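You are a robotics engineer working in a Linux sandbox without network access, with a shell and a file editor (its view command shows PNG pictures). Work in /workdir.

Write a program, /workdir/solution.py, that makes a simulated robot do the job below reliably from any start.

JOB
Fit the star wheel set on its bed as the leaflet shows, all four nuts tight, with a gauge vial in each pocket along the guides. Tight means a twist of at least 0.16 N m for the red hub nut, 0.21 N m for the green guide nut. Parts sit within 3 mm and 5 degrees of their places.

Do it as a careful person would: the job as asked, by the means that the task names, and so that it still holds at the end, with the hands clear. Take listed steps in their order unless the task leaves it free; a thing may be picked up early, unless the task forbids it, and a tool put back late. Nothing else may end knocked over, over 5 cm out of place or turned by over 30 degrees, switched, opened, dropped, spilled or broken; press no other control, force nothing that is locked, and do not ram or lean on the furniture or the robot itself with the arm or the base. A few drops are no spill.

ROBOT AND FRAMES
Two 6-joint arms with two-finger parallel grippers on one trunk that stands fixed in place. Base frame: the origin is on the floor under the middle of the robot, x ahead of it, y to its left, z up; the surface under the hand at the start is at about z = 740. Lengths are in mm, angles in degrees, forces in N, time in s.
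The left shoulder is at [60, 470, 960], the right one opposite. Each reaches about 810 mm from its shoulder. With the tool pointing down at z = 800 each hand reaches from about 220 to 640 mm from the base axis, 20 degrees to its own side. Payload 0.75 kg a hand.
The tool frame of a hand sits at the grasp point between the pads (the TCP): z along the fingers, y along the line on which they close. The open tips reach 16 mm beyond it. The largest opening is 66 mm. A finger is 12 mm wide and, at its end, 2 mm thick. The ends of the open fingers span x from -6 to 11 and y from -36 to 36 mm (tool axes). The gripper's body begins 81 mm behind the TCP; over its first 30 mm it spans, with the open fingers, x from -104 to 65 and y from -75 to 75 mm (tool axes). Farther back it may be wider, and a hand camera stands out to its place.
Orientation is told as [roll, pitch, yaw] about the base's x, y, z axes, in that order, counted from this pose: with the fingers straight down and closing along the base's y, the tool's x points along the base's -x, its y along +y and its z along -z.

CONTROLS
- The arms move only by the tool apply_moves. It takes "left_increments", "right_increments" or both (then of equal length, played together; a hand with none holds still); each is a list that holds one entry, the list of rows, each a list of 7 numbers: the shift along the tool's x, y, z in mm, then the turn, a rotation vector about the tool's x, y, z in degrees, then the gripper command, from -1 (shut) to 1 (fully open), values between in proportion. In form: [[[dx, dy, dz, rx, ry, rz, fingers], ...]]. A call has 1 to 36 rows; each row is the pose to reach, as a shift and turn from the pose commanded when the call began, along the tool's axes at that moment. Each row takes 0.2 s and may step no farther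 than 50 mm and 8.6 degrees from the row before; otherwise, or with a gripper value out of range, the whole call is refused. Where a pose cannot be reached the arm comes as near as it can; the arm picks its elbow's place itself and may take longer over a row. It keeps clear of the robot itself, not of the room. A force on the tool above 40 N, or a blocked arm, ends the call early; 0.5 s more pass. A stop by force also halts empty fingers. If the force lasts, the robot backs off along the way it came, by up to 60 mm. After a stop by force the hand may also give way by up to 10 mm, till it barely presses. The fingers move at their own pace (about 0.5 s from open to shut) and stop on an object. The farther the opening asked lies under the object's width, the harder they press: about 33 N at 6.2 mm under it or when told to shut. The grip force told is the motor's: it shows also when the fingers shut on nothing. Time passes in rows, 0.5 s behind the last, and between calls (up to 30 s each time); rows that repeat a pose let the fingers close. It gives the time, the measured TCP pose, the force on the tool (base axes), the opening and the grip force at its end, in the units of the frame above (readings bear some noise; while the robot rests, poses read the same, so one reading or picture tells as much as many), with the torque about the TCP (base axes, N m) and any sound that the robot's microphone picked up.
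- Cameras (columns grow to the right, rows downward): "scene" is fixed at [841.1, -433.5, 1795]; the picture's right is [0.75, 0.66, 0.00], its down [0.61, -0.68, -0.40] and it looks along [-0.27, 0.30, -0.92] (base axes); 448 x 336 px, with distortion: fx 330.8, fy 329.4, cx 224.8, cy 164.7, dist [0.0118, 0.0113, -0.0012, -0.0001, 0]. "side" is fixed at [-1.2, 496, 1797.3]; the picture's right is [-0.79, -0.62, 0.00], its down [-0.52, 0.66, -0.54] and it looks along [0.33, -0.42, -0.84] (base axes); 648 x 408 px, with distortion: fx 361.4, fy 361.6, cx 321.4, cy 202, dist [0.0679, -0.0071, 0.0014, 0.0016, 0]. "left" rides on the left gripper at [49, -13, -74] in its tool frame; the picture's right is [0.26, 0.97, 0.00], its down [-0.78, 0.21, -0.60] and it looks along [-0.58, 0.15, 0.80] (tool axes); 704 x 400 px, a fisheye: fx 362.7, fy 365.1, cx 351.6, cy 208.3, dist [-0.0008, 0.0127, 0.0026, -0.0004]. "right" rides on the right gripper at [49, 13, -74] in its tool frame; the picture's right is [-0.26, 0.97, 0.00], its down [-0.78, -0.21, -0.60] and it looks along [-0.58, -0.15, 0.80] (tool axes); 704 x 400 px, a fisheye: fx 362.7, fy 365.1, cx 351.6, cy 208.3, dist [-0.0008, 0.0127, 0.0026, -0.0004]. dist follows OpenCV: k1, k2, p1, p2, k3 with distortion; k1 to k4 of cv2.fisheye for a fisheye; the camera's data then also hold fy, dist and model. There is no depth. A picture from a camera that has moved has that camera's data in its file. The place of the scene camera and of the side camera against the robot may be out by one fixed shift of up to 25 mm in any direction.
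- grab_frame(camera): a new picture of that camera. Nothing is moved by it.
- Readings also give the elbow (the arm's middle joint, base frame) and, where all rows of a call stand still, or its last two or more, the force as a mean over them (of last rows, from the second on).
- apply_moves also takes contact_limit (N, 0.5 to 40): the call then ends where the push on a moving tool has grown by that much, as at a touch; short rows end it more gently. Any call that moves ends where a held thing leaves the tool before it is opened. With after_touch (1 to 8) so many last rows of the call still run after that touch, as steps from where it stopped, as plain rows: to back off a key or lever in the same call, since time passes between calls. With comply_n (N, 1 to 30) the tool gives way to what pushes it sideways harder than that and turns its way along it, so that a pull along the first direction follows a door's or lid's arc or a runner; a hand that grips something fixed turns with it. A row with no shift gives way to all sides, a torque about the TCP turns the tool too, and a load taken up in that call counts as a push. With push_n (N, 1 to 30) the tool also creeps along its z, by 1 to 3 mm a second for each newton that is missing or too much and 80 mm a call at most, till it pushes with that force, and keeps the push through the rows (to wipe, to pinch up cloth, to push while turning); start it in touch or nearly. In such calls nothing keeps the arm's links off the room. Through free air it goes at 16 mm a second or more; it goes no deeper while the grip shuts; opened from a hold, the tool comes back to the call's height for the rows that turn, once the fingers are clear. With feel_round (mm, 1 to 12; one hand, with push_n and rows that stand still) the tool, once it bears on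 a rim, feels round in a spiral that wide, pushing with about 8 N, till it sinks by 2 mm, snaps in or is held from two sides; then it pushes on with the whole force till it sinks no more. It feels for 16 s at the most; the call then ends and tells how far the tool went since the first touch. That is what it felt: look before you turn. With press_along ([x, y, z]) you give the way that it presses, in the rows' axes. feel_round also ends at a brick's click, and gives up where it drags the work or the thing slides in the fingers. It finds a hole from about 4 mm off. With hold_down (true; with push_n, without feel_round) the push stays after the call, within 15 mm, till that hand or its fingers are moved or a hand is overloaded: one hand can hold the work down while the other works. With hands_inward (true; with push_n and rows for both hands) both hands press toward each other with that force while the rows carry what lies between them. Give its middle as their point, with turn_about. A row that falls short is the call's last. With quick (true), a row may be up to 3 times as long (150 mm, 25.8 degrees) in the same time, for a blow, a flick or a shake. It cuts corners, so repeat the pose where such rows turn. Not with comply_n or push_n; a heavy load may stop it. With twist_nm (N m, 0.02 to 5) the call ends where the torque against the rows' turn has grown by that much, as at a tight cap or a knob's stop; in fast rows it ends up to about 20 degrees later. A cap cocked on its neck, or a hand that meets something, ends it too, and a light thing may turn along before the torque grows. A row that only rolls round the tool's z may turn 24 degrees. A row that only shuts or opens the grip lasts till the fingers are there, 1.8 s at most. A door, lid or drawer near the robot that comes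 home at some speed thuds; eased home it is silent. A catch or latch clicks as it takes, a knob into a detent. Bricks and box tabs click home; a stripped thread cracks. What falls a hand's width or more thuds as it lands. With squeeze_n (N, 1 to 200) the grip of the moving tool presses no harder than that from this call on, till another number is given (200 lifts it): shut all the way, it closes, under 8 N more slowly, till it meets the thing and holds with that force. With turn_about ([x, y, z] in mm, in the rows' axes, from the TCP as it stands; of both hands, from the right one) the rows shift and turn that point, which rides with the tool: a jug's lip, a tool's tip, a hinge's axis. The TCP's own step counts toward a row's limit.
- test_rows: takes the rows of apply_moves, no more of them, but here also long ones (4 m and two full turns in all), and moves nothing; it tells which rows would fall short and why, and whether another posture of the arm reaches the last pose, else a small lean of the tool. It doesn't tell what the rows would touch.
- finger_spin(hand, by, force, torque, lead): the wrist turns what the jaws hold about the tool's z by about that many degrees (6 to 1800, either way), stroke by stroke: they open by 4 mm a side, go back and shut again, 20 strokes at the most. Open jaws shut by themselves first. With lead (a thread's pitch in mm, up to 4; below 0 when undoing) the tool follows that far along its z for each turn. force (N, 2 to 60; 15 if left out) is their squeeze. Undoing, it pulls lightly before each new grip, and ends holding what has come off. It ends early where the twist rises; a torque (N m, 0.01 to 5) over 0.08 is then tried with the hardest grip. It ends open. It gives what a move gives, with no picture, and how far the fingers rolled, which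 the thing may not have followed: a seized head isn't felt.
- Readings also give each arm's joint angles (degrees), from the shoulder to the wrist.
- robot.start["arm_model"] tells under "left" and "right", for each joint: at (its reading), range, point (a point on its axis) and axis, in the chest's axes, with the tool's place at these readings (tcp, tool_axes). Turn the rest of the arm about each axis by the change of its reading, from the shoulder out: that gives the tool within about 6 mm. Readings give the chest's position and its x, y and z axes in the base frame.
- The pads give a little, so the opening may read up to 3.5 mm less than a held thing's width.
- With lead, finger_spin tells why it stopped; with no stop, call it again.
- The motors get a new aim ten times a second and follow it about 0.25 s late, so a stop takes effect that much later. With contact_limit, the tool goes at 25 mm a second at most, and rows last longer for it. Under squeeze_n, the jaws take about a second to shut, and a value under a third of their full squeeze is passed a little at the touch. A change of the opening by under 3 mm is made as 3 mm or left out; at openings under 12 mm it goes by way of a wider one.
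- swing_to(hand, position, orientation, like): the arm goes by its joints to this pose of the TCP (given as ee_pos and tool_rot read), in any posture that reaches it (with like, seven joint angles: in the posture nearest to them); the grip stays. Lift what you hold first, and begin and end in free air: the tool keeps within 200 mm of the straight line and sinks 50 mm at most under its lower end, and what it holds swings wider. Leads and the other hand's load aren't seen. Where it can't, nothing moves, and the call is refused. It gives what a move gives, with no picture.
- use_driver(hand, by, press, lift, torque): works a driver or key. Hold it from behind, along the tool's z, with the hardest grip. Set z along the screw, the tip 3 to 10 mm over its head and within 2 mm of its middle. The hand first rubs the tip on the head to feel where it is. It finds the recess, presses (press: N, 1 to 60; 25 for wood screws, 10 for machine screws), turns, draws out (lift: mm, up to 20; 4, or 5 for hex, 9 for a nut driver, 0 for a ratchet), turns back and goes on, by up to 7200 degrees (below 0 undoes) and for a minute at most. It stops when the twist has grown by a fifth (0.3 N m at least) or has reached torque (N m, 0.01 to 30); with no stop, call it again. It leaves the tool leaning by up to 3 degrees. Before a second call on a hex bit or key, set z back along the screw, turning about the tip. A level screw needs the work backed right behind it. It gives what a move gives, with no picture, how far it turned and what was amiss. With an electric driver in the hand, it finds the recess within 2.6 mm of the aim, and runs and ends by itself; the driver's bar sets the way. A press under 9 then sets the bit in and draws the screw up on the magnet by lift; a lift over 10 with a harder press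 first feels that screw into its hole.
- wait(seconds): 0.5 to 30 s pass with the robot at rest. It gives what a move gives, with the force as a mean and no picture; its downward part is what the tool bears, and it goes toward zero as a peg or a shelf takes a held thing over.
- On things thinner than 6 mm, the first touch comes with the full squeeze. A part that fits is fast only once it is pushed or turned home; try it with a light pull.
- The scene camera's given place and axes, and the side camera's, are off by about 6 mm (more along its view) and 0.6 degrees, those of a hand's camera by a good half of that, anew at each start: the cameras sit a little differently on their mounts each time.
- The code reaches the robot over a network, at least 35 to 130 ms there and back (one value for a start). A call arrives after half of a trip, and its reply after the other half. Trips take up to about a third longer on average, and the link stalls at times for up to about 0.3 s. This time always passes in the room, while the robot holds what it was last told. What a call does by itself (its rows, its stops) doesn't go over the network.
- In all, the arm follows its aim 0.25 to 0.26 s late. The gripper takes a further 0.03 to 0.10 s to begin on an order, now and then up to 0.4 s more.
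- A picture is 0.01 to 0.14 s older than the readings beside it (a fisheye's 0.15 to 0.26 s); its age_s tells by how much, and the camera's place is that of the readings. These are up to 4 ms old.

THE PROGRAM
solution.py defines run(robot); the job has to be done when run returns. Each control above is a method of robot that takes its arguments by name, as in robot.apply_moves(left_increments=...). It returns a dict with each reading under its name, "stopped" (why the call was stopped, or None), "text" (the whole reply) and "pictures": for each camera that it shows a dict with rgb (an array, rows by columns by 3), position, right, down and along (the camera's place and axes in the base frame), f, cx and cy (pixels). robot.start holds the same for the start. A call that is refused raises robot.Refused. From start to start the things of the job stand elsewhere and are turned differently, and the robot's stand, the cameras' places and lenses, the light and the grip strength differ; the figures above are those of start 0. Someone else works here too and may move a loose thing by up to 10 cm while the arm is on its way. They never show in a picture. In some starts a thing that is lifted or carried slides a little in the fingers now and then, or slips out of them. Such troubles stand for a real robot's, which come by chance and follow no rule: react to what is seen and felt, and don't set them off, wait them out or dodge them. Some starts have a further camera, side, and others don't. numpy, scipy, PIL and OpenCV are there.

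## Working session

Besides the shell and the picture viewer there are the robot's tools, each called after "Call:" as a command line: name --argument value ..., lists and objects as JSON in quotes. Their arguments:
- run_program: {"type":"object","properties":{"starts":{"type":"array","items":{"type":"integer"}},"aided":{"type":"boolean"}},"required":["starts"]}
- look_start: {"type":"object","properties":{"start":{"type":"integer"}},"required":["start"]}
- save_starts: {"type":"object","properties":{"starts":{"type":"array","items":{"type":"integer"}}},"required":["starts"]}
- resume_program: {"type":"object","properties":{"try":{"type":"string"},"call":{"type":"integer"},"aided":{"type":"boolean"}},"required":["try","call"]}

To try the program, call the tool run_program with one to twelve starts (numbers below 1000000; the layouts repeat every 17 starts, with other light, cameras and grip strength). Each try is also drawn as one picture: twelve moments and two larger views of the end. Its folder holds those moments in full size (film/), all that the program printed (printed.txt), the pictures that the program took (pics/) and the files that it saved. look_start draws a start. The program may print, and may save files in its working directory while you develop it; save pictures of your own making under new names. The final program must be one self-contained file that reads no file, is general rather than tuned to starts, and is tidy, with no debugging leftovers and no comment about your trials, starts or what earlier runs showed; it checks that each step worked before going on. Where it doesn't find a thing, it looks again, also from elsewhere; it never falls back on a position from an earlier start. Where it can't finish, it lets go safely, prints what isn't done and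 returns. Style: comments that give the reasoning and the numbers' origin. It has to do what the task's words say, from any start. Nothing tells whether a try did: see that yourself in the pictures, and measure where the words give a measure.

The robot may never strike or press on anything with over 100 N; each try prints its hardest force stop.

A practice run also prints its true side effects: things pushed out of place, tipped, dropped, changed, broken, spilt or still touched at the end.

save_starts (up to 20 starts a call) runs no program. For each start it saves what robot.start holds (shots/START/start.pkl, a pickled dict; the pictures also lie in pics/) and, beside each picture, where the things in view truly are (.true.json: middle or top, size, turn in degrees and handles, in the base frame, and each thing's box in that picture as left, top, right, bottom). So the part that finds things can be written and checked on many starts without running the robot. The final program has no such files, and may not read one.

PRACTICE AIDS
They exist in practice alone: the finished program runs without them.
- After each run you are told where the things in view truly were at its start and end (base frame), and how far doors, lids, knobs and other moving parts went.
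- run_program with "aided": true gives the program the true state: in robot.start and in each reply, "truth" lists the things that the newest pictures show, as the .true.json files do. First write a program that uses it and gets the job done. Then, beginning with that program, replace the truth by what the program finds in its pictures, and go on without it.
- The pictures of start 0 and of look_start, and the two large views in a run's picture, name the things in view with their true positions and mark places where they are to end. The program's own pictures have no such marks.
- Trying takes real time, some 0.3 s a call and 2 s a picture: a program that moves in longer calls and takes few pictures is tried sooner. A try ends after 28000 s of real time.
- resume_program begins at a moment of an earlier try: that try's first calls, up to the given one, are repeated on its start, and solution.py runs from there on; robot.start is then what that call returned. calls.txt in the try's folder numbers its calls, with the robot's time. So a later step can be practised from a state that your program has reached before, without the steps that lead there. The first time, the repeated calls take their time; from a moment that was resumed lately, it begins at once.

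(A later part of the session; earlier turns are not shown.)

```bash
cd /workdir && cat src/60_arm.py src/70_world.py
```

```text
# ---------------------------------------------------------------------------------------------
# Moving an arm.  Goals are joint readings, so that each joint's friction can be allowed for.
# ---------------------------------------------------------------------------------------------

OPEN = 66.0


class Trouble(Exception):
    """A step has not come off."""


def lags(read):
    """Command less reading at which each joint comes to rest after turning down, and after turning up.

    Measured on the arms: a part for bare friction, and one for each 100 mm of the weight's lever.
    """
    points, axes, tool = links(read)
    levers = (np.cross((points[3] + tool[:3, 3]) / 2 - points, -Z) * axes).sum(1) / 100
    return (np.array([[-0.16, -0.23, -0.5, -0.15, -0.25, -0.2], [0.16, 0.43, 0.17, 0.15, 0.3, 0.2]])
            - levers * np.array([[0, 0.48, 0.11, 1.1, 0.4, 0], [0, 0.13, 0, 1.1, 0.3, 0]]))


def spaced(corners, most):
    """The readings from the first corner on through the others, in steps of at most these angles."""
    path = []
    for first, last in zip(corners, corners[1:]):
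        path += list(np.linspace(first, last, 2 + int(np.abs((last - first) / most).max()))[1:])
    return path


class Arm:
    SHORT = np.array([0.06, 0.25, 0.28, 0.1, 0.17, 0.15])  # this far short of its lag, no joint stirs
    SLACK = np.array([0.01, 0.06, 0.04, 0.1, 0.05, 0.1])  # smaller turns aren't tried
    # What the offsets don't explain; it changes over about 20 degrees of joint travel.
    WANDER = np.array([0.6, 0.6, 0.6, 0.2, 0.2, 0.2])

    def __init__(self, robot, belief, side):
        self.robot, self.side = robot, side
        self.sign = 1 if side == "left" else -1
        self.signs = np.array([-1, 1, 1, -1, 1, -1]) if side == "left" else np.ones(6)
        self.shoulder = pose((60, 470 * self.sign, 960))
        self.base = Frame(belief, None, self.shoulder, (4, 4, 2, 0.4, 0.4, 0.2))
        self.joints = Joints(belief, self.base, (1.1, 0.5, 0.6, 3.2, 2, 3.5))
        self.tool = Frame(belief, self.joints, pose(), self.WANDER)
        self.take(robot.start)
        mount = inverse(self.shoulder @ links(self.read)[2]) @ View(robot.start["pictures"][side]).told
        self.camera = Frame(belief, self.tool, mount, (3.5, 3.5, 5, 0.35, 0.35, 0.35))
        self.command, self.grip = self.read, OPEN
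        self.in_step = False  # whether self.command is what the robot counts rows from
        self.held = None

    @property
    def read(self):
        return self.joints.read

    def take(self, reply):
        """Notes a reply's readings."""
        reading = {key[len(self.side) + 1:]: value for key, value in reply.items() if key.startswith(self.side + "_")}
        self.opening, self.force, self.torque = reading["width"], np.array(reading["wrist_force"]), np.array(reading["torque"])
        # The angles are told to a tenth of a degree, a millimetre at the hand; the pose is finer.
        angles = np.delete(reading["joint angles"], 2) * self.signs
        tool = links(angles)[2]
        told = inverse(self.shoulder) @ pose(reading["ee_pos"], Rotation.from_euler("xyz", reading["tool_rot"], degrees=True).as_matrix() @ TOOL_DOWN)
        angles = angles + np.linalg.lstsq(np.vstack([rates(angles, tool[:3, 3]), np.eye(6)]), np.r_[gap(told, tool), np.zeros(6)], rcond=None)[0]
        kept = math.exp(-np.abs(angles - self.read).max() / 20)
        self.tool.local = nudge(kept * gap(self.tool.local, pose()))
        self.tool.doubt(self.WANDER * math.sqrt(1 - kept ** 2), kept)
        self.joints.read = angles

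    def tool_at(self, read):
        return self.joints.pose(read) @ self.tool.local

    def azimuth_to(self, point):
        return bearing(point - self.shoulder[:3, 3])

    def reading_for(self, tools, roll=0.0):
        """The joint readings at which the tool truly has these poses."""
        return angles_for(inverse(self.base.pose()) @ tools @ inverse(self.tool.local), roll) - self.joints.offsets

    def solve(self, goal, seed, point=(0, 0, 0), sideways=0.2, upward=1.0, lean=1.0, swivel=1.0, shoulder=20.0):
        """The readings near seed that bring the tool nearest to a pose.

        The numbers tell which misses count alike: a point of the tool lying sideways or upward of
        its goal, the tool's lean, its other turns, and the shoulder's turn from the seed.
        """
        weights = np.kron(np.eye(2), about(2, -azimuth_of(goal))) / np.array([[sideways, sideways, upward, swivel, lean, swivel]]).T
        stay = 1 / np.array([20, shoulder, 20, 20, 20, 20])
        base = self.base.pose()
        goal, read = goal @ pose(point), seed.copy()
        for _ in range(12):
            now = self.tool_at(read) @ pose(point)
            slopes = np.kron(np.eye(2), base[:3, :3]) @ rates(read + self.joints.offsets, moved(inverse(base), now[:3, 3]))
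            limits = np.clip(LOWEST - read, -10, -1e-6), np.clip(FARTHEST - read, 0, 10)
            step = lsq_linear(np.vstack([weights @ slopes, np.diag(stay)]),
                              np.r_[weights @ gap(goal, now), (seed - read) * stay], limits, method="bvls").x
            read = read + step
            if np.abs(step).max() < 0.01:
                break
        return read

    def path(self, *goals, step=12.0, start=None):
        """Readings along straight lines through these poses, or as near to them as the arm gets."""
        path = [self.read if start is None else start]
        for first, last in zip((self.tool_at(path[0]), *goals), goals):
            way = gap(last, first)
            count = 1 + int(max(length(way[:3]) / step, length(way[3:]) / 5))
            for k in range(count):
                path.append(self.solve(between(first, last, (k + 1) / count), path[-1]))
        # Stretched out, a short step takes long turns, and the joints would not keep pace.
        return spaced(path, (3, 2, 4, 10, 6, 10))

    def commands(self, path, fine=False):
        """The commands that take the joints along a path of readings."""
        at, command, commands = self.read, self.command, []
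        for goal in path:
            down, up = lags(goal)
            moving, rising = np.abs(goal - at) > self.SLACK, goal > at
            verge = np.where(rising, up - self.SHORT, down + self.SHORT)
            lag = np.where(rising, up, down)
            if fine:  # not to overshoot; but a joint that has stuck at some lag needs that again
                stuck = np.clip(self.command - self.read, down - 0.5, up + 0.5)
                lag = np.where(rising, np.maximum(verge, stuck), np.minimum(verge, stuck))
            # A shoulder or elbow that turns back would start late, and the hand would dip.
            late = moving & (np.sign(goal - at) * (at + verge - command) > 0.4)
            if late[1:3].any() and np.abs(goal - at)[1:3].max() > 0.5:
                commands.append(np.where(late, at + verge, command))
            command = np.where(moving, goal + lag, command)
            at = np.where(moving, goal, at)
            commands.append(command)
        return list(np.clip(commands, LOWEST + 0.05, HIGHEST - 0.05))

    def _note(self, reply):
        self.take(reply)
        self.in_step = not reply["stopped"] and "out of reach" not in reply["text"]
        if reply["stopped"]:
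            raise Trouble(f"the {self.side} arm was stopped: {reply['stopped']}")

    def _swing(self, command):
        tool = self.shoulder @ links(command)[2]
        rot = Rotation.from_matrix(tool[:3, :3] @ TOOL_DOWN).as_euler("xyz", degrees=True)
        try:
            reply = self.robot.swing_to(hand=self.side, position=tool[:3, 3].tolist(), orientation=rot.tolist(),
                                        like=np.insert(command * self.signs, 2, 0).tolist())
        except self.robot.Refused as refusal:
            raise Trouble(f"the {self.side} arm cannot go there: {refusal}") from refusal
        self.command = command
        self._note(reply)

    def swing(self, goal):
        """Goes to these readings by the joints."""
        self._swing(self.commands([goal])[-1])

    def carry(self, goal):
        """Goes to these readings by the joints, in short rows: a swing may not flip a laden wrist."""
        for _ in range(4):
            corners = [self.read, goal]
            if goal[4] * self.read[4] < 0:
                # Through the straight wrist, the robot keeps to the path only if the bend alone changes.
                middle = (self.read + goal) / 2
                corners[1:1] = [np.r_[middle[:4], side * 12 * np.sign(goal[4]), middle[5]] for side in (-1, 1)]
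            self.follow(spaced(corners, (2.5, 3, 4, 12, 8.2, 12)))
            if np.abs(self.read - goal).max() < 25 and length(gap(links(goal)[2], links(self.read)[2])[:3]) < 15:
                return
            self.in_step = False
        raise Trouble(f"the {self.side} arm keeps taking another posture")

    def at_ease(self):
        """The command at which no joint is near to stirring."""
        return np.clip(self.read + lags(self.read).mean(0), LOWEST + 0.05, HIGHEST - 0.05)

    def resume(self):
        """After a stop the robot counts rows from a pose of its own; this gives it a known one."""
        if not self.in_step:
            self._swing(self.at_ease())

    def play(self, commands, **limits):
        """Runs through joint commands, one row each unless that would be too long a step."""
        queue = list(commands)
        while queue:
            back, rows, row = inverse(links(self.command)[2]), [], np.zeros(6)
            while queue and len(rows) < 36:
                command = queue[0]
                # A row may step 50 mm and 8.6 degrees.
                for count in range(1, 100):
                    partway = self.command + (command - self.command) / count
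                    step = gap(back @ links(partway)[2], pose()) - row
                    if length(step[:3]) < 40 and length(step[3:]) < 8.4 and np.abs(partway - self.command).max() < 18:
                        break
                if count == 1:
                    queue.pop(0)
                self.command, row = partway, row + step
                rows.append([*row.tolist(), float(np.clip(2 * self.grip / OPEN - 1, -1, 1))])
            self._note(self.robot.apply_moves(**{self.side + "_increments": [rows]}, **limits))
            if queue:
                self.resume()

    def follow(self, path, fine=False):
        self.resume()
        self.play(self.commands(path, fine))

    def glide(self, *goals, step=12.0, fine=False):
        """Goes along straight lines through these poses."""
        self.follow(self.path(*goals, step=step), fine)

    def trim(self, goal, point, within=0.4, tries=5):
        """Brings a point of the tool over its goal, sparing the shoulder, which moves in jerks."""
        for _ in range(tries):
            miss = moved(goal, point) - moved(self.tool.pose(), point)
            if length(miss[:2]) < within and abs(miss[2]) < 1.5:
                return
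            self.follow([self.solve(goal, self.read, point, sideways=0.1, lean=0.7, swivel=0.3, shoulder=0.15)], fine=True)

    def set_grip(self, opening, **limits):
        self.resume()
        self.grip = opening
        self.play([self.command] * 2, **limits)

    def rest(self, seconds=0.5):
        self.take(self.robot.wait(seconds=seconds))

    def look(self):
        """A picture, taken once the arm has settled, since it is older than the readings."""
        self.rest()
        view = View(self.robot.grab_frame(camera=self.side)["pictures"][self.side])
        view.blind = finger_mask(view, inverse(self.camera.local), self.opening)
        return view


# ---------------------------------------------------------------------------------------------
# The things on the table, and keeping track of them.
# ---------------------------------------------------------------------------------------------

# period: the turn after which a part looks the same (0: round).  The fingers take it where it is
# width wide, with their pads at the height grip and their tips no lower than floor.
Kind = namedtuple("Kind", "name shape count height radius period width grip floor")
KINDS = {kind.name: kind for kind in (
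    Kind("bed", BED, 1, SHAFT_TOP, 166, 360, 0, 0, 0),
    Kind("guide", GUIDE, 2, 10, 100, 360, 26, 0, 1.8),
    Kind("wheel", WHEEL, 2, 22, 64, 90, 44, 0, 12.3),
    Kind("vial", VIAL, 4, 62, 15, 0, 19.6, 58, 52.5),
    Kind("red nut", RED_NUT, 1, 26, 21.5, 60, 37, 18, 0),
    Kind("green nut", GREEN_NUT, 3, 26, 14.7, 60, 25, 20, 0),
    Kind("spacer", SPACER, 3, 12, 10, 0, 20, 10.5, 2.3),
    Kind("collar", COLLAR, 1, 12, 21, 0, 42, 0, 2.3))}


class Thing(Frame):
    def __init__(self, belief, kind, place, sigma):
        super().__init__(belief, None, place, sigma)
        self.kind, self.shape = kind, kind.shape
        self.fitted = False


class World:
    def __init__(self, robot):
        self.robot, self.belief = robot, Belief()
        self.arms = [Arm(robot, self.belief, side) for side in ("left", "right")]
        self.things = []
        self.bed = None
        self.area = None  # the outline of where the set was found: there is table for sure

    def add(self, kind, place, sigma):
        self.things.append(Thing(self.belief, kind, place, sigma))
        return self.things[-1]

    def clutter(self, but=None):
        return Clutter(self.bed, [thing for thing in self.things if thing is not but])

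    def mark_area(self):
        points = np.vstack([moved(thing.pose(), thing.shape.edges[:, :3]) for thing in self.things])
        self.area = cv2.convexHull(points[:, :2].astype(np.float32))

    def on_table(self, points):
        return all(cv2.pointPolygonTest(self.area, point, False) >= 0 for point in points[:, :2].tolist())

    def spots(self, spacing):
        (x0, y0), (x1, y1) = self.area[:, 0].min(0), self.area[:, 0].max(0)
        return [(x, y) for x in np.arange(x0 + 20, x1, spacing) for y in np.arange(y0 + 20, y1, spacing)]

    def match(self, arm, view, thing, shape=None):
        """Fits a thing where it is believed to be.  Gives the fit and the slopes to adopt it by."""
        back = inverse(arm.camera.pose())
        slopes = self.belief.slopes(arm.camera, thing)
        blockers = [(other.shape, back @ other.pose()) for other in self.things if other is not thing and shape is None]
        if length((inverse(arm.tool.pose()) @ thing.pose())[:3, 3]) < 45 or thing is arm.held:
            # Outlines right beside the fingers are wanted: they tell how deep a part sits in them.
            view = view.whole
            blockers.append((Fingers(arm.opening), inverse(arm.camera.local)))
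        return fit(view, shape or thing.shape, back @ thing.pose(), self.belief.root(slopes), blockers), slopes

    def observe(self, arm, view, thing, least=0.5, shape=None):
        """Corrects the belief by what a picture shows of a thing; tells whether it is there."""
        found, slopes = self.match(arm, view, thing, shape)
        # 22 is what six standard normal numbers' squares exceed once in a thousand times.
        if not found or found.support.mean() < least or found.state @ found.state > 22:
            return False
        self.belief.adopt(slopes, found)
        return True

    def observe_turned(self, arm, view, thing):
        """Like observe, for a nut that may have turned by any angle."""
        start, scores = thing.local, {}
        thing.doubt((0, 0, 0, 0, 0, 8))
        for yaw in (0, 20, -20):
            thing.local = start @ upright(0, 0, 0, yaw)
            found = self.match(arm, view, thing)[0]
            scores[yaw] = found.support.mean() if found else 0
        thing.local = start @ upright(0, 0, 0, max(scores, key=scores.get))
        return self.observe(arm, view, thing, 0.45)

    def find_fingers(self, arm, view):
        """Sets the camera's mount right by the fingertips in a picture."""
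        seen = self.observe(arm, view, arm.tool, 0.8, Fingers(arm.opening))
        view.blind = finger_mask(view, inverse(arm.camera.local), arm.opening)
        return seen
```

```bash
cd /workdir && cat src/75_room.py src/80_plans.py src/85_seats.py
```

```text
# ---------------------------------------------------------------------------------------------
# Whether an arm has the reach, and its hand the room, for a pose.
# ---------------------------------------------------------------------------------------------

def strain(read, leeway=0.0):
    """What speaks against these joint readings: about 1 is awkward, infinite is out of reach.

    With leeway the shoulder may fall short by that angle, which costs 2 mm of reach a degree.
    """
    _, shoulder, elbow, forearm, bend, roll = np.moveaxis(read, -1, 0)
    out = UPPER_ARM[0] * np.cos(np.radians(shoulder)) + UPPER_ARM[2] * np.sin(np.radians(shoulder)) + FOREARM * np.sin(np.radians(shoulder + elbow))
    # The arm is straight at an elbow of 11 degrees and the wrist at a bend of 0: neither steers
    # well there.  Nearer than 230 mm to the waist's axis the hand comes close to the arm's foot.
    possible = ((shoulder < FARTHEST[1] + leeway) & (elbow > 15) & (np.abs(bend) > 4) & (bend > -98) & (bend < 118)
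                & (np.abs(forearm) < 160) & (np.abs(roll) < 160) & (out > 230))
    cost = (np.clip((shoulder - 62) / 6, 0, None) ** 2 + np.clip((30 - elbow) / 12, 0, None) ** 2
            + np.clip((20 - np.abs(bend)) / 12, 0, None) ** 2 + (forearm / 110) ** 2 + (roll / 150) ** 2)
    return np.where(possible, cost, np.inf)


def crust(low, high, spacing):
    """Points on the faces of a box."""
    lines = [np.linspace(a, b, math.ceil((b - a) / spacing) + 1) for a, b in zip(low, high)]
    points = np.stack(np.meshgrid(*lines), -1).reshape(-1, 3)
    return points[((points == low) | (points == high)).any(1)]


def hand_cloud(arm, opening):
    """Points on the hand, in the tool's frame, and how far each is to keep from other things."""
    fingers = []
    for side in (-1, 1):
        rings = finger_rings(opening, side)
        for first, last in zip(rings, rings[1:]):
            for ring in np.linspace(last, first, math.ceil((last[0, 2] - first[0, 2]) / 4), endpoint=False):
                fingers += [np.linspace(a, b, math.ceil(length(b - a) / 4), endpoint=False) for a, b in zip(ring, np.roll(ring, 1, 0))]
    fingers = np.vstack(fingers)
    camera = moved(arm.camera.local, crust((-8, -8, -15), (8, 8, 0), 4))
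    body = np.vstack([crust((-35, -75, -115), (32, 75, -81), 8), crust((-104, -25, -130), (-35, 25, -81), 12),
                      crust((-33, -35, -230), (33, 35, -115), 12)])
    # The tips are steered by sight to a millimetre; the rest is known less well.
    return (np.vstack([fingers, camera, body]),
            np.r_[np.interp(fingers[:, 2], (-60, 5), (2.5, 0.8)), np.full(len(camera), 2.5), np.full(len(body), 4.0)])


class Clutter:
    """What stands in the way: the table, the leaflet behind the bed, and the things given."""

    FAR = 30.0  # greater distances are of no interest

    def __init__(self, bed, things):
        self.to_bed = inverse(bed.pose())
        self.things = [(thing.kind, inverse(thing.pose())) for thing in things]

    def distance(self, points, more=(), table=True):
        """How far each point is from the nearest obstacle; more holds further kinds and poses."""
        x, y, z = moved(self.to_bed, points).T
        distance = np.max([175 - x, np.abs(y) - 235, z - 330], 0)
        if table:
            distance = np.minimum(distance, points[:, 2] - TABLE)
        for kind, back in self.things + [(kind, inverse(place)) for kind, place in more]:
            local = moved(back, points)
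            near = (local[:, 2] < kind.height + self.FAR) & (np.hypot(local[:, 0], local[:, 1]) < kind.radius + self.FAR)
            if near.any():
                distance[near] = np.minimum(distance[near], kind.shape.distance(local[near]))
        return distance

    def crowding(self, cloud, tools, more=()):
        """What speaks against the hand at these poses: 0 with room to spare, infinite without."""
        points, margins = cloud
        room = np.inf
        for tool in tools:
            placed = moved(tool, points)
            low = placed[:, 2] < TABLE + 105  # the tallest thing is the red nut on the shaft
            if low.any():
                room = min(room, (self.distance(placed[low], more) / margins[low]).min())
            if room < 1:
                return np.inf
        return 1.5 * max(0.0, 2.5 - room) ** 2


# ---------------------------------------------------------------------------------------------
# Planning how a part gets to its seat.  The bed lies at the end of both arms' reach, where the
# hand has to lean far, and a part keeps the lean it was taken with.  So it may have to be put
# down on the way, to be taken anew or by the other hand.
# ---------------------------------------------------------------------------------------------

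# place: in the bed's frame.  The part is threaded on at the height entry above it, and may be let
# go from the height loose down.  It may go on askew by the angles in tilts.
Seat = namedtuple("Seat", "name kind place entry loose tilts")

LEANS = (8, 18, 26, 32, 38, 44, 50, 54, 58, 62, 66)
# Points of the pads to put on a part's middle.  Those at the very tips give reach, at a price.
PADS = (((3.3, 0, 10), 0.0), ((1, 0, 13.5), 1.5), ((0, 0, 15), 3.0), ((0, 0, 17), 7.0))
PAD = np.array(PADS[0][0])
GAPE = 13.0  # how much wider than a part the fingers open
CLEAR = TABLE + 105  # parts are carried with their undersides above this


def grasps(kind):
    """The tool's poses in a part's frame, and their prices."""
    if kind.name == "guide":
        # Taken across its width, it hangs the worse the farther from its middle that is.
        bites = [(87 * heading(angle), angle + 90 * side, 3 * heading(angle)[1] ** 2, math.radians(side * angle % 90) * 87)
                 for size in range(20, 80, 8) for angle in (size, -size) for side in (1, -1)]
    else:
        phases = {"wheel": range(0, 90, 15), "red nut": [30], "green nut": [30]}.get(kind.name, [0])
        bites = [(0 * Z, phase, 0, 0) for phase in phases]
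    tools, prices = [], []
    for lean in LEANS:
        for pad, price in PADS if lean >= 50 and kind.width < 26 else PADS[:1]:
            lowest_corner = tool_axes(0, lean)[2] @ (np.array([FINGER[-1, 2], 0, FINGER[-1, 0]]) - pad)
            for spot, phase, more, behind in bites:
                tools.append(tool_for(pad, spot + max(kind.grip, kind.floor - lowest_corner) * Z, phase, lean))
                # The nearest hole behind the fingers tells how a guide lies; the camera sees 36 mm back.
                prices.append(price + more + (lean / 70) ** 2 + 2 * (behind * heading(lean)[0] > 36))
    return np.array(tools), np.array(prices)


def drawn_back(tools, by, up):
    return shifted(tools @ pose(-by * Z), up * Z)


def close_by(tools):
    return drawn_back(tools, 20, 8)


def afar(tools):
    """Where the hand looks at what it is to take: the camera sees little below the fingers' line."""
    return drawn_back(tools, 65, 14)


class Station:
    """A place to take or leave a part, with the cost for each arm, grasp and way it may lie."""

    def __init__(self, route, place, ways, prices=0.0, taking=True):
        self.route, self.place, self.ways, self.taking = route, place, ways, taking
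        places = place @ ways
        tools = places @ route.tools[:, None]
        over = shifted(tools, (CLEAR - places[:, 2, 3, None]) * Z)
        costs = []
        for arm in route.arms:
            read = arm.reading_for(tools)
            cost = strain(read, route.leeway)
            for other in (arm.reading_for(poses, read[..., 3]) for poses in ([over, afar(tools)] if taking else [over])):
                cost = np.where(other[..., 4] * read[..., 4] > 0, np.maximum(cost, strain(other, route.leeway)), np.inf)
            costs.append(cost + prices)
        self.costs = np.array(costs).reshape(-1, len(ways))  # a row for each arm and grasp: a hold
        self.checked = np.zeros(self.costs.shape, bool)

    def best(self, hold):
        """The arm, the grasp and the way the part lies that suit a hold best."""
        arm, grasp = divmod(hold, len(self.route.tools))
        return self.route.arms[arm], self.route.tools[grasp], self.ways[self.costs[hold].argmin()]

    def check(self, hold):
        """Adds the crowding to a hold's best way, which is slow; tells if that changed nothing."""
        way = self.costs[hold].argmin()
        if self.checked[hold, way]:
            return True
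        arm, grasp, turned = self.best(hold)
        place = self.place @ turned
        tool = place @ grasp
        over = shifted(tool, (CLEAR - place[2, 3]) * Z)
        tools = [tool, between(tool, over, 0.2)]
        if self.taking:
            tools += [close_by(tool), drawn_back(tool, 42, 11), afar(tool), between(afar(tool), over, 0.3)]
        points, margins = self.route.clouds[arm]
        margins = margins * (1 - 0.6 * self.route.leeway)
        crowding = self.route.clutter.crowding((points, margins), tools, [(self.route.part.kind, place)])
        self.costs[hold, way] += crowding
        self.checked[hold, way] = True
        return crowding == 0


def turnings(period, step):
    """The turns that leave a part looking the same."""
    return np.array([upright(0, 0, 0, angle) for angle in np.arange(0, 360, period or step)])


class Route:
    """The cheapest way to a seat for a part that lies on the table or is held."""

    RELAY = 7.0  # the price of putting a part down once more

    def __init__(self, world, part, seat):
        self.world, self.part, self.arms = world, part, world.arms
        self.clutter = world.clutter(part)
        self.clouds = {arm: hand_cloud(arm, part.kind.width + GAPE) for arm in self.arms}
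        self.tools, prices = grasps(part.kind)
        holders = [arm.held is part for arm in self.arms]
        # A part never sits in the fingers quite as planned, and is not to be put down for that.
        self.leeway = float(any(holders))
        if any(holders):
            self.tools, prices = np.r_[self.tools, [inverse(part.local)]], np.r_[prices, np.inf]
            self.origin = None
            self.in_hand = np.where(np.outer(holders, np.isinf(prices)), 0, np.inf).ravel()
        else:
            self.origin = Station(self, part.pose(), turnings(part.kind.period, 6))
        self.prices = np.tile(prices, len(self.arms))
        self.goal = self.seat_station(seat)
        self.cost, self.hold, self.target = self.search([])
        if self.cost > self.RELAY:
            self.cost, self.hold, self.target = self.search(self.relay_stations())

    def seat_station(self, seat):
        kind = seat.kind
        turns = turnings(0 if "nut" in kind.name else kind.period, 3)
        heights = np.linspace(0, seat.loose, 1 + math.ceil(seat.loose / 5))
        ways, prices = [], []
        for tilt in seat.tilts:
            # It tilts about the fingers' closing line, and that is the same for all its grasps.
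            askew = pose(axes=turn(-tilt * heading(azimuth_of(self.tools[-1]) + 90)))
            for height in heights:
                ways += list(pose(height * Z) @ turns @ askew)
                prices += [0.12 * height + 0.3 * tilt] * len(turns)
        return Station(self, self.world.bed.pose() @ seat.place, np.array(ways), np.array(prices), taking=False)

    def relay_stations(self):
        """Free places on the table, among the spots where the set was found lying."""
        kind, stations = self.part.kind, []
        outline = kind.shape.edges[::12, :3] * (1, 1, 0) + 5 * Z
        yaws = np.arange(0, kind.period or 1, 30)
        for x, y in self.world.spots(70 if len(yaws) > 2 else 45):
            for yaw in yaws:
                place = upright(x, y, TABLE, yaw)
                points = moved(place, outline)
                if self.world.on_table(points) and self.clutter.distance(points, table=False).min() > 18:
                    stations.append(Station(self, place, turnings(kind.period, 15)))
        return stations

    def search(self, relays):
        """The cost, the first hold and the first station of the best route by up to two relays."""
        table = np.array([station.costs.min(1) for station in relays]).reshape(-1, len(self.prices))
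        while True:
            # onward[k][hold]: what is left to pay with that hold and k relays.
            onward, steps = [self.goal.costs.min(1)], []
            for _ in range(2 if relays else 0):
                retaken = table + self.prices + onward[-1]
                left = table + retaken.min(1)[:, None] + self.RELAY
                steps.append((left, retaken))
                onward.append(left.min(0))
            totals = np.array(onward) + (self.origin.costs.min(1) + self.prices if self.origin else self.in_hand)
            count, first = np.unravel_index(totals.argmin(), totals.shape)
            if np.isinf(totals.min()):
                return np.inf, None, None
            hold, stops, visited = first, [(self.origin, first)] if self.origin else [], []
            for left, retaken in steps[:count][::-1]:
                visited.append(left[:, hold].argmin())
                stops.append((relays[visited[-1]], hold))
                hold = retaken[visited[-1]].argmin()
                stops.append((relays[visited[-1]], hold))
            if all([station.check(hold) for station, hold in stops + [(self.goal, hold)]]):
                return totals.min(), first, relays[visited[0]] if visited else self.goal
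            for k in visited:
                table[k] = relays[k].costs.min(1)


def seats():
    """The leaflet's steps, each a list of seats; within a step the farthest comes first."""
    def seat(name, kind, at, z, top, loose=0, tilts=(0,)):
        return Seat(name, KINDS[kind], pose((*at[:2], z)), top - z, loose, tilts)

    hub, posts = 0 * Z, list(zip(("middle", "left", "right"), POSTS))
    return [
        seat("the collar", "collar", hub, 0, SHAFT_TOP, 10),
        seat("the lower guide", "guide", hub, 12, POST_TOP, 10),
        seat("the lower wheel", "wheel", hub, 12, SHAFT_TOP, 10),
        *(seat(f"the {name} spacer", "spacer", at, 22, POST_TOP, 33, (0, 4, 8, 12, 16)) for name, at in posts),
        seat("the upper guide", "guide", hub, 34, POST_TOP, 10),
        seat("the upper wheel", "wheel", hub, 34, SHAFT_TOP, 5),
        *(seat(f"the {name} green nut", "green nut", at, 51.5, POST_TOP, 3, (0, 4, 8)) for name, at in posts),
        seat("the red nut", "red nut", hub, 64, SHAFT_TOP),
        *(seat(f"the vial at {angle} degrees", "vial", 58 * heading(angle), 0, 44, 17) for angle in (22.5, -22.5, 67.5, -67.5))]
```

```bash
cd /workdir && cat src/90_handling.py src/92_threading.py
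```

```text
# ---------------------------------------------------------------------------------------------
# Taking a part, carrying it and leaving it.
# ---------------------------------------------------------------------------------------------

RESTING = np.array([1.5, 1.5, 0.3, 0.1, 0.1, 3.0])  # how unsure a part is that was left on the table
SEATED = np.array([0.4, 0.4, 0.4, 0.3, 0.3, 0.5])  # the holes have half a millimetre of play


def unsure(kind, sigma):
    """A round part's turn about its axis can't be seen, and so isn't doubted."""
    return np.array(sigma) * [1, 1, 1, 1, 1, 1 if kind.period else 0.01]


def over(tool, place):
    """The pose straight above, at which a part that has this place is clear of everything."""
    return shifted(tool, (CLEAR - place[2, 3]) * Z)


class Handling:
    def __init__(self, world):
        self.world = world

    def travel(self, arm, tool, roll=0.0):
        """Swings to a pose, as much higher as it takes to pass over everything."""
        world, first, last = self.world, arm.read, arm.reading_for(tool, roll)
        if np.isnan(last).any():
            raise Trouble(f"a place is too far for the {arm.side} arm")
        points = hand_cloud(arm, arm.opening)[0][::3]
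        if arm.held:
            points = np.vstack([points, moved(arm.held.local, arm.held.shape.edges[::10, :3])])
        clutter = world.clutter(arm.held)
        for raised in np.outer((0, 4, 8, 14, 22), np.eye(6)[1]):
            rooms = [clutter.distance(moved(arm.tool_at(read - raised), points)).min() for read in np.linspace(first, last, 25)]
            if min(rooms) > 20:
                break
        corners = (first - raised, last - raised, last) if raised.any() else (last,)
        for corner in corners:
            (arm.carry if arm.held else arm.swing)(corner)

    def park(self, arm):
        """Takes a hand up and back on its own side, out of the other's way."""
        tool = pose(arm.shoulder[:3, 3] + (280, 0, 20), tool_axes(0, 10))
        if length(arm.tool.pose()[:3, 3] - tool[:3, 3]) > 60:
            self.travel(arm, tool)

    def clear_for(self, arm):
        for other in self.world.arms:
            if other is not arm:
                self.park(other)

    def go_over(self, arm, tool, place):
        self.clear_for(arm)
        self.travel(arm, over(tool, place), arm.reading_for(tool)[3])

    def see(self, arm, *things):
        """Takes a picture and corrects the belief by these things; gives those that it shows."""
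        view = arm.look()
        return [thing for thing in things if self.world.observe(arm, view, thing)]

    def stack(self):
        return [self.world.bed] + [thing for thing in self.world.things if thing.fitted]

    def see_held(self, arm, *things, slip=1.0):
        """Looks at some things and at the held part, which may have slid by about slip mm."""
        part, view = arm.held, arm.look()
        if abs(arm.opening - part.kind.width) > 5:
            raise Trouble(f"the {part.kind.name} is not in the fingers")
        for thing in things:
            self.world.observe(arm, view, thing)
        grasp = inverse(part.local)
        pivot = upright(*moved(grasp, PAD), azimuth_of(grasp))
        for size in (slip, 4.0):
            # The pads leave it free to slide between them and to tip about the closing line.
            part.doubt(unsure(part.kind, size * np.array([1, 0.1, 1, 0.3, 2, 0.5])), pivot=pivot)
            if self.world.observe(arm, view, part):
                return
        raise Trouble(f"the {part.kind.name} does not lie in the fingers as it should")

    def take(self, route):
        part, kind = route.part, route.part.kind
        arm, grasp, way = route.origin.best(route.hold)

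        def goal():
            return part.pose() @ way @ grasp

        self.go_over(arm, goal(), part.pose())
        arm.set_grip(kind.width + GAPE)
        for approach, doubt in ((afar, 2.0), (close_by, 0.3)):
            arm.glide(approach(goal()), step=20)
            part.doubt(unsure(kind, doubt * np.array([1, 1, 0, 0, 0, 1])))
            if not self.see(arm, part):
                raise Trouble(f"the {kind.name} is not where it was")
        arm.glide(shifted(goal(), 3 * Z), step=6)
        arm.glide(goal(), fine=True)
        arm.trim(goal(), PAD, within=0.7)
        arm.set_grip(0, squeeze_n=200)
        # Closing, the fingers push the part to their middle.
        place = part.pose()
        aside = moved(inverse(arm.tool.pose()), goal()[:3, 3])[1]
        part.put(arm.tool, shifted(place, -aside * arm.tool.pose()[:3, 1]), unsure(kind, (0.3, 0.3, 0.3, 0.3, 0.3, 2)))
        arm.held = part
        arm.glide(over(arm.tool.pose(), place))
        self.see_held(arm, slip=1.5)

    def rise(self, arm):
        """Takes the empty hand up until it is clear of everything."""
        tool = arm.tool.pose()
        if tool[2, 3] < CLEAR + 15:
            arm.glide(shifted(tool, (CLEAR + 25 - tool[2, 3]) * Z), step=15)

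    def let_go(self, arm, parent, place, sigma):
        part = arm.held
        arm.set_grip(part.kind.width + GAPE)
        arm.held = None
        part.put(parent, place, unsure(part.kind, sigma))
        self.rise(arm)

    def inspect(self, arm, point, *things):
        """Looks at a point from as steeply above as the arm gets; gives those things that it sees."""
        for lean in (20, 30, 38, 44, 50, 55):
            back = max(110, (CLEAR + 25 - point[2]) / heading(lean)[0])
            tool = tool_for(back * Z, point, arm.azimuth_to(point), lean)
            if strain(arm.reading_for(tool)) < 1:
                break
        self.travel(arm, tool)
        return self.see(arm, *things)

    def put_down(self, route):
        arm, grasp, way = route.target.best(route.hold)
        part, place = arm.held, route.target.place @ way
        self.go_over(arm, place @ grasp, place)
        self.see_held(arm)
        arm.glide(shifted(place @ inverse(part.local), 12 * Z), step=15)
        # The table's height is known to 2 mm or so, and the arm gives as much to 4 N.
        arm.glide(shifted(place @ inverse(part.local), -2.5 * Z), step=3, fine=True)
        self.let_go(arm, None, upright(*part.pose()[:2, 3], TABLE, yaw_of(part.pose())), RESTING)


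class Threading:
    """Lowers a held part on to its seat, and lets go of it.

    The holes have a millimetre of play and the arm is no better than that, so the part is
    pressed down lightly and rubbed about until it sinks.
    """

    # From, to (in mm outward from the shoulder) and half the width of each search.
    SEARCHES = ((-1.8, 3, 1.8), (-3.5, 4, 2.2), (-5, 5, 3), (-5, 5, 3))

    def __init__(self, handling, route, seat):
        self.handling, self.seat, self.part = handling, seat, route.part
        self.arm, _, self.way = route.goal.best(route.hold)
        self.release = self.way[2, 3]
        self.holes = POSTS if seat.kind.name == "guide" else [0 * Z]

    def place(self):
        return self.handling.world.bed.pose() @ self.seat.place

    def goal(self, height, out=0.0, aside=0.0, twist=0.0):
        """The tool's pose for the part at this height over its seat, and this much beside it."""
        place = self.place() @ upright(0, 0, height - self.release, twist) @ self.way
        return shifted(place @ inverse(self.part.local), about(2, self.arm.azimuth_to(place[:3, 3])) @ (out, aside, 0))

    def height(self):
        """Of the part's highest hole over its seat."""
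        return moved(inverse(self.place()) @ self.part.pose(), self.holes)[:, 2].max()

    def look(self, give):
        """A push bends the arm and shifts the part in the fingers by about give mm."""
        self.arm.tool.doubt(give * np.array([1, 0.5, 0.5, 0.1, 0.2, 0.1]))
        self.handling.see_held(self.arm, *self.handling.stack(), slip=give)

    def weave(self, height, out, width):
        """Rubs the part to both sides and 0.8 mm outward, the arm aiming at this height.

        The wrist gives way outward under the push, and the shoulder moves smoothly only while
        it keeps its direction: so the search runs that way.  A guide's holes want a twist too.
        """
        path = [self.arm.read]
        for k in range(1, 7):
            at = out + 0.8 * k / 6
            twist = 0.6 * width * heading(170 * at)[1] if len(self.holes) > 1 else 0
            path.append(self.arm.solve(self.goal(height, at, width * heading(60 * k)[1], twist), path[-1]))
            path[-1][1] = max(path[-1][1], path[-2][1])
        self.arm.follow(path[1:], fine=True)

    def has_sunk(self, out):
        """Lying on a stud's top, a part reads up to 3 mm too low, or more if it tips in the fingers."""
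        entry = self.seat.entry
        if self.height() > entry - 3.5:
            return False
        self.look(0.7)
        if entry - 5.5 < self.height() < entry - 2:
            self.arm.glide(self.goal(entry - 9, min(out, 0)), step=2, fine=True)
            self.look(0.7)
        return self.height() <= entry - 5.5

    def enter(self):
        arm, entry = self.arm, self.seat.entry
        for first, last, width in self.SEARCHES:
            arm.glide(self.goal(entry + 10, first))
            self.look(0.3)
            # 5 mm too low, the arm presses with about 6 N.
            arm.glide(self.goal(entry + 2, first), self.goal(entry - 5, first), step=2, fine=True)
            for out in np.arange(first, last, 0.8):
                if self.has_sunk(out):
                    return
                self.weave(entry - 5, out, width)
            if self.has_sunk(last):
                return
            arm.glide(shifted(arm.tool.pose(), 14 * Z), step=4)
            self.look(0.7)
        raise Trouble(f"{self.seat.name} does not go on")

    def lower(self):
        """Now the stud guides the part.  Friction would wedge it if it bore outward on the stud."""
        for _ in range(7):
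            start = self.height()
            if start < self.release + 3:
                return
            aim = max(self.release - 1.5, start - 18)
            self.arm.glide(self.goal(aim, -0.7), step=3, fine=True)
            self.look(0.4)
            if self.height() > aim + 4.5:
                for out in (-2.4, -1.6, -0.8, 0):
                    self.weave(self.height() - 5, out, 1.5)
                self.look(0.7)

    def run(self):
        handling, arm, part = self.handling, self.arm, self.part
        handling.go_over(arm, self.goal(self.release), self.place() @ self.way)
        self.look(1.0)
        self.enter()
        self.lower()
        yaw = yaw_of(inverse(self.place()) @ part.pose())
        if part.kind.name in ("guide", "wheel"):
            yaw -= wrap(yaw, part.kind.period)
        aim = moved(arm.tool.pose(), PAD)
        handling.let_go(arm, handling.world.bed, self.place() @ upright(0, 0, 0, yaw), SEATED * (1, 1, 1, 1, 1, 4))
        part.fitted = True
        if part not in handling.inspect(arm, np.r_[aim[:2], self.place()[2, 3]], *handling.stack()):
            raise Trouble(f"{self.seat.name} is not seen on its seat")
```

```bash
cd /workdir && cat src/94_tightening.py; cat dev/h.py dev/x0.py
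```

```text
class Tightening:
    """Runs a nut down by drawing a finger back along its side, then grips it and swivels the hand.

    No wrist gets over the bed to spin a nut; at the middle post the fingertips just reach its axis.
    A stance is how far beyond that axis the fingertips go, and the hand's lean there.
    """

    GAP = 5.0  # between the nut and each finger as they pass it
    HEIGHT = 19.5  # of the fingertips on the nut, whose lobes stand from 10 to 23 mm
    RUN = 7.5  # a nut goes down by six turns of 1.25 mm
    WAIST = 2700.0  # N mm for each degree that the waist is held back, by the force readings
    TIPS = np.array([FINGER[-1, 1], 0, FINGER[-1, 0]])  # between the leaning fingers' foremost corners

    def __init__(self, handling, nut, seat):
        self.handling, self.world, self.nut = handling, handling.world, nut
        self.radius, self.bottom = nut.kind.radius, seat.place[2, 3] - self.RUN
        self.back = -self.radius - 3.5
        self.arm = min(self.world.arms, key=lambda arm: length(arm.shoulder[:3, 3] - nut.pose()[:3, 3]))
        self.azimuth = self.arm.azimuth_to(nut.pose()[:3, 3])
        self.stance = None

    def height(self):
        """How far the nut has yet to go down."""
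        return self.nut.local[2, 3] - self.bottom

    def tool(self, out, up=0.0, aside=0.0, stance=None):
        """The pose with the fingertips so far beyond the nut's axis.

        Drawn back, the hand stands steeper, which lifts its camera over the next post.
        """
        far, lean = stance or self.stance
        spot = self.nut.pose()[:3, 3] + about(2, self.azimuth) @ (out, aside, self.HEIGHT + up)
        return tool_for(self.TIPS, spot, self.azimuth, np.interp(out, (self.back, far), (lean - 7, lean)))

    def offset(self):
        """Of the fingertips from where they belong on the nut's axis: ahead, to the left and up."""
        tool = self.arm.tool.pose()
        return about(2, -azimuth_of(tool)) @ (moved(tool, self.TIPS) - self.nut.pose()[:3, 3] - self.HEIGHT * Z)

    def take_stance(self, opening, price, asides):
        """Chooses the stance by price(reach, readings) and by the room, and goes behind the nut."""
        arm, down = self.arm, -max(self.height(), 0)
        clutter, cloud = self.world.clutter(self.nut), hand_cloud(arm, opening)
        stances = [(far, lean) for far in range(-11, 13) for lean in range(36, 68)]
        costs = [price(stance[0], arm.reading_for(np.array([self.tool(out, down, 0, stance) for out in (stance[0], self.back)])))
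                 for stance in stances]
        self.stance, least = None, np.inf
        for cost, stance in sorted(zip(costs, stances)):
            if cost < least:
                spots = [(stance[0], 0), (stance[0], 6)] + [(self.back, aside) for aside in asides]
                cost += clutter.crowding(cloud, [self.tool(out, down, aside, stance) for out, aside in spots])
                if cost < least:
                    self.stance, least = stance, cost
        if not self.stance:
            raise Trouble(f"no hand gets at the {self.nut.kind.name}")
        if length(self.offset()) > 80:
            self.handling.clear_for(arm)
            self.handling.travel(arm, self.lookout())
        arm.set_grip(opening)

    def lookout(self):
        """From lower down, the lobes don't show how the nut is turned."""
        return self.tool(self.back - 22, 42)

    def look(self, tool):
        """Looks at the nut from this pose, and gives its yaw."""
        for _ in range(3):
            self.arm.glide(tool, step=8)
            view = self.arm.look()
            for thing in self.handling.stack():
                if thing is not self.nut:
                    self.world.observe(self.arm, view, thing)
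            if self.world.observe_turned(self.arm, view, self.nut):
                return yaw_of(self.nut.local)
            self.nut.doubt((0.2, 0.2, 1, 0.2, 0.2, 0))
            tool = shifted(tool, 6 * Z)
        raise Trouble(f"the {self.nut.kind.name} is not seen on its stud")

    def rub(self, force):
        """Three strokes; each turns the nut by one of its six faces.

        The waist is soft: aimed beyond the nut, it presses the right finger on with a steady force.
        """
        arm, lever = self.arm, length((self.nut.pose() - self.arm.shoulder)[:2, 3])
        bias = np.eye(6)[0] * (force * lever / self.WAIST + math.degrees(self.GAP / lever))
        out = arm.path(self.tool(self.stance[0]), step=7)
        pull = arm.path(self.tool(self.back), step=5, start=out[-1])
        arm.follow([*out, *spaced([out[-1], out[-1] + bias, out[-1] + bias], 1.5),
                    *(pull + bias), *spaced([pull[-1] + bias, pull[-1] + bias, pull[-1]], 1.5)] * 3)

    def run_down(self):
        def price(far, reads):
            # The shoulder may stick 1.5 degrees short of its end.
            return 0.3 * strain(reads + 1.5 * np.eye(6)[1]).sum() - 0.8 * far if reads[:, 4].min() > 8 else np.inf

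        self.take_stance(2 * (self.radius + self.GAP), price, (0, 18, 35))
        self.look(self.lookout())
        self.look(self.tool(self.back))
        heights, force = [np.inf, self.height()], 8.0
        while len(heights) < 45:
            self.rub(force)
            self.nut.doubt((0, 0, 0.7, 0, 0, 0))
            self.look(self.tool(self.back))
            heights.append(self.height())
            # Six strokes should have been good for 1.25 mm.
            if heights[-3] - heights[-1] < 0.45:
                if heights[-1] < 1.3:
                    return
                force = min(force + 1.5, 12.5)
        raise Trouble(f"the {self.nut.kind.name} does not run down")

    def swivel(self, start, by):
        """Readings that swivel the hand about the nut's axis, as far as there is room.

        The shoulder stays, since it moves in jerks; the forearm rolls, up to 66 degrees.
        """
        arm, path = self.arm, [start]
        clutter, (points, margins) = self.world.clutter(self.nut), hand_cloud(arm, arm.opening)
        tool = arm.tool_at(start)
        centre = np.r_[self.nut.pose()[:2, 3], moved(tool, self.TIPS)[2]]
        pivot = moved(inverse(tool), centre) * (1, 0, 1)
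        for angle in np.linspace(0, by, 1 + round(2 * abs(by)))[1:]:
            goal = tool_for(pivot, moved(tool, pivot), azimuth_of(tool) + angle, 180 - tilt_of(arm.tool_at(path[-1])))
            read = arm.solve(goal, path[-1], pivot, sideways=0.1, upward=0.2, lean=30, swivel=0.5, shoulder=0.002)
            before, after = ((clutter.distance(moved(arm.tool_at(each), points)) / margins).min() for each in (path[-1], read))
            if abs(read[3]) > 66 or after < min(before, 1.2):
                break
            path.append(np.r_[read[0], start[1], read[2:]])
        return spaced([start, *path[3:-1:3], path[-1]], (3, 2, 3, 9, 7, 9))

    def embrace(self):
        """Puts the open fingers on both sides of the nut, turned as far back as is of use."""
        arm = self.arm
        # The pads lie flat on the nut when they point 30 degrees off a lobe.  They hold best
        # when they are up to 15 degrees past that, where the nut cannot lag without parting them.
        turn_back = np.clip(wrap(yaw_of(self.nut.pose()) - 40 - self.azimuth, 60) + 4, -10, 20)
        goal = arm.tool_at(self.swivel(arm.reading_for(self.tool(self.stance[0])), turn_back)[-1])
        arm.glide(self.tool(self.back), step=8)
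        arm.glide(goal, step=5)
        for _ in range(4):
            if abs(self.offset()[2]) < 1.5:
                break
            arm.follow([arm.solve(goal, arm.read, self.TIPS, sideways=1, upward=0.1, lean=0.3, swivel=0.5, shoulder=0.002)], fine=True)

    def twist(self):
        """Gives the angle by which the hand has turned with a sound grip; it is open again after."""
        arm, opening, turned = self.arm, self.arm.grip, 0.0
        self.embrace()
        ahead, _, up = self.offset()
        # Fingertips more than 3 mm short of the axis are squeezed off the nut.
        if ahead > -3 and abs(up) < 3:
            # With friction of 0.5 this gives 0.4 N m at the least; a deep grip needs no more.
            arm.set_grip(0, squeeze_n=200 if ahead < 4 else 320 / self.radius)
            start = azimuth_of(arm.tool.pose())
            if arm.opening > self.nut.kind.width - 1.2:
                arm.follow(self.swivel(arm.read, -26))
            if arm.opening > self.nut.kind.width - 1.2:
                turned = start - azimuth_of(arm.tool.pose())
            arm.set_grip(opening)
        arm.glide(self.tool(self.back), step=6)
        return turned

    def tighten(self):
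        """Twists until the nut no longer follows the hand.

        Over its last 25 degrees a nut takes up to 0.3 N m, and then it stands fast.
        """
        def price(far, reads):
            # The wrist's bend gives the swivel its range.
            return (0.1 * strain(reads).sum() - 0.3 * min(reads[0, 4], 28) - 0.15 * min(far, 8) - 1.2 * min(far, 1)
                    if reads[:, 4].min() > 8 and far <= 9 else np.inf)

        self.take_stance(2 * self.radius + 5, price, (0,))
        yaw, idle = self.look(self.lookout()), 0.0
        for _ in range(12):
            turned = self.twist()
            self.nut.local = self.nut.local @ upright(0, 0, 0, -turned / 2)
            before, yaw = yaw, self.look(self.lookout())
            followed = wrap(before - yaw - turned / 2, 60) + turned / 2
            # What the hand has turned without the nut.  A sighting may be off by 3 degrees.
            idle = idle + turned - followed if followed < max(3, turned / 2) else 0
            if idle > 15:
                return True
        return False

    def run(self):
        for _ in range(2):
            self.run_down()
            if self.tighten():
                self.handling.rise(self.arm)
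                return
        raise Trouble(f"the {self.nut.kind.name} does not get tight")


# ======== development harness ========
import sys,pickle,io,base64,time,traceback,zlib
np.set_printoptions(precision=2,suppress=True,linewidth=220)
OUT=open('out.txt','w',buffering=1)
def say(*a): print(*a,file=OUT)
class Proxy:
    def __init__(s,r,n=0): s.r=r; s.n=n; s.start=r.start; s.Refused=r.Refused; s.last=r.start; s.truth=r.start.get('truth'); s.t=r.start.get('t',0)
    def __getattr__(s,k):
        f=getattr(s.r,k)
        def g(**kw):
            s.n+=1; r=f(**kw); s.last=r; s.truth=r.get('truth',s.truth); s.t=r.get('t',s.t)
            for key in r:
                if 'sound' in key or 'hear' in key: say('  SOUND',s.n,key,r[key])
            if r.get('stopped'): say('  STOP',s.n,r['stopped'])
            return r
        return g
NAMES={'star wheel':'wheel','curved guide':'guide','gauge vial':'vial','red hub nut':'red nut','green guide nut':'green nut','post spacer':'spacer','shaft collar':'collar'}
def tp(t):
    W=upright(*t['centre'][:2],t['foot_top_z'][0],t['yaw'])
    return W@upright(0,0,0,90)@pose((-42.2,0,0)) if t['name']=='curved guide' else W@upright(0,0,0,30) if 'nut' in t['name'] else W
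def truths(robot):
    T=robot.truth or []
    return [t for t in (T['things'] if isinstance(T,dict) else T) if t['name'] in NAMES]
def tnear(W,thing):
    T=[t for t in truths(W.robot) if NAMES[t['name']]==thing.kind.name]
    if not T: return None
    t=min(T,key=lambda t:length(tp(t)[:3,3]-thing.pose()[:3,3])); return (t['centre'],t['foot_top_z'],t['yaw'],t['tilt'])
def snap(W,arm,view,tag,sc=1.5):
    im=cv2.resize(view.rgb[...,::-1],None,fx=sc,fy=sc,interpolation=cv2.INTER_CUBIC).copy(); back=inverse(arm.camera.pose())
    th=[(t.shape,back@t.pose()) for t in W.things]
    for k,(s,f) in enumerate(th):
        p,_=sighted(view,s,f,[t for j,t in enumerate(th) if j!=k and length(t[1][:3,3]-f[:3,3])<200],400)
        if len(p):
            for u,v in view.pixels(moved(f,p))[::2]: cv2.circle(im,(int(((u+.5)*sc-.5)*16),int(((v+.5)*sc-.5)*16)),10,(255,0,255),-1,cv2.LINE_AA,4)
    cv2.imwrite(f's{W.robot.n:04d}_{tag}.jpg',im[::-1,::-1],[cv2.IMWRITE_JPEG_QUALITY,88])
def _named():
    d={'kind:'+k:v for k,v in KINDS.items()}; d.update({'shape:'+k:v.shape for k,v in KINDS.items()}); return d
def checkpoint(W,name,extra=None):
    W.arms[0].rest(); ids={id(v):k for k,v in _named().items()}; ids[id(W.robot)]='robot'
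    class P(pickle.Pickler):
        def persistent_id(s,o): return 'class:'+o.__name__ if isinstance(o,type) and globals().get(o.__name__) is o and o.__module__==World.__module__ else ids.get(id(o))
        def reducer_override(s,o):
            if type(o).__module__==World.__module__ and not isinstance(o,type):
                return (tuple.__new__,(type(o),tuple(o))) if isinstance(o,tuple) else (object.__new__,(type(o),),o.__dict__)
            return NotImplemented
    b=io.BytesIO(); P(b).dump((W,extra)); open(f'ck_{name}_{W.robot.n}.txt','w').write(f"\nCK=({W.robot.n},'{base64.b64encode(zlib.compress(b.getvalue())).decode()}')\n"); say('checkpoint',name,W.robot.n)
def restore(robot):
    P=Proxy(robot,CK[0]); d=_named(); d['robot']=P
    class U(pickle.Unpickler):
        def persistent_load(s,k): return globals()[k[6:]] if k.startswith('class:') else d[k]
    return U(io.BytesIO(zlib.decompress(base64.b64decode(CK[1])))).load()
def guarded(f):
    def run(robot):
        try: f(robot)
        except Exception: say(traceback.format_exc())
    return run

def az(arm,p): return bearing(np.asarray(p)-arm.shoulder[:3,3])
def st(arm,m=''): say(f'{m:10s} n={arm.robot.n} t={arm.robot.t:.0f} q',arm.read,'lag',arm.command-arm.read,'tcp',arm.tool.pose()[:3,3],'f',arm.force,'tq',arm.torque,'w',arm.opening)
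def see(W,arm,things,tag,least=.5):
    v=arm.look(); o=[]
    for t in things:
        f,sl=W.match(arm,v,t)
        if f is None: o.append(f'{t.kind.name}:none'); continue
        d=gap(inverse(inverse(arm.camera.pose())@t.pose())@f.pose,pose()); ok=f.support.mean()>least and f.state@f.state<22
        o.append(f'{t.kind.name}:{ok} {f.support.mean():.2f} n{len(f.support)} chi{f.state@f.state:.1f} {d}')
        if ok: W.belief.adopt(sl,f)
    say('  see',W.robot.n,tag,' | '.join(o)); snap(W,arm,v,tag); return v
def begin(robot,hub=614.5,sides=(0,1)):
    W=World(Proxy(robot)); W.bed=W.add(KINDS['bed'],upright(hub,30,750,0),(1,1,.3,.05,.05,.3))
    for t in truths(W.robot): W.add(KINDS[NAMES[t['name']]],tp(t),(1.5,1.5,.3,.1,.1,2))
    for arm in W.arms: say('fingers',W.find_fingers(arm,View(robot.start['pictures'][arm.side])))
    for arm in W.arms: arm.swing(arm.reading_for(tool_for((0,0,0),(330,440*arm.sign,980),0,10)))
    for k in sides:
        arm=W.arms[k]; c=W.bed.pose()[:3,3]
        for da,lean,d in ((0,35,170),(-25,40,150),(25,30,150),(0,45,120)):
            arm.swing(arm.reading_for(tool_for((10,0,d),c+(-20,0,20),az(arm,c)+da,lean))); see(W,arm,[W.bed],'bed')
        say(arm.joints.offsets)
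        arm.swing(arm.reading_for(tool_for((0,0,0),(330,440*arm.sign,980),0,10)))
    return W
def near(W,name,p): return min((t for t in W.things if t.kind.name==name),key=lambda t:length(t.pose()[:2,3]-p[:2]))
```

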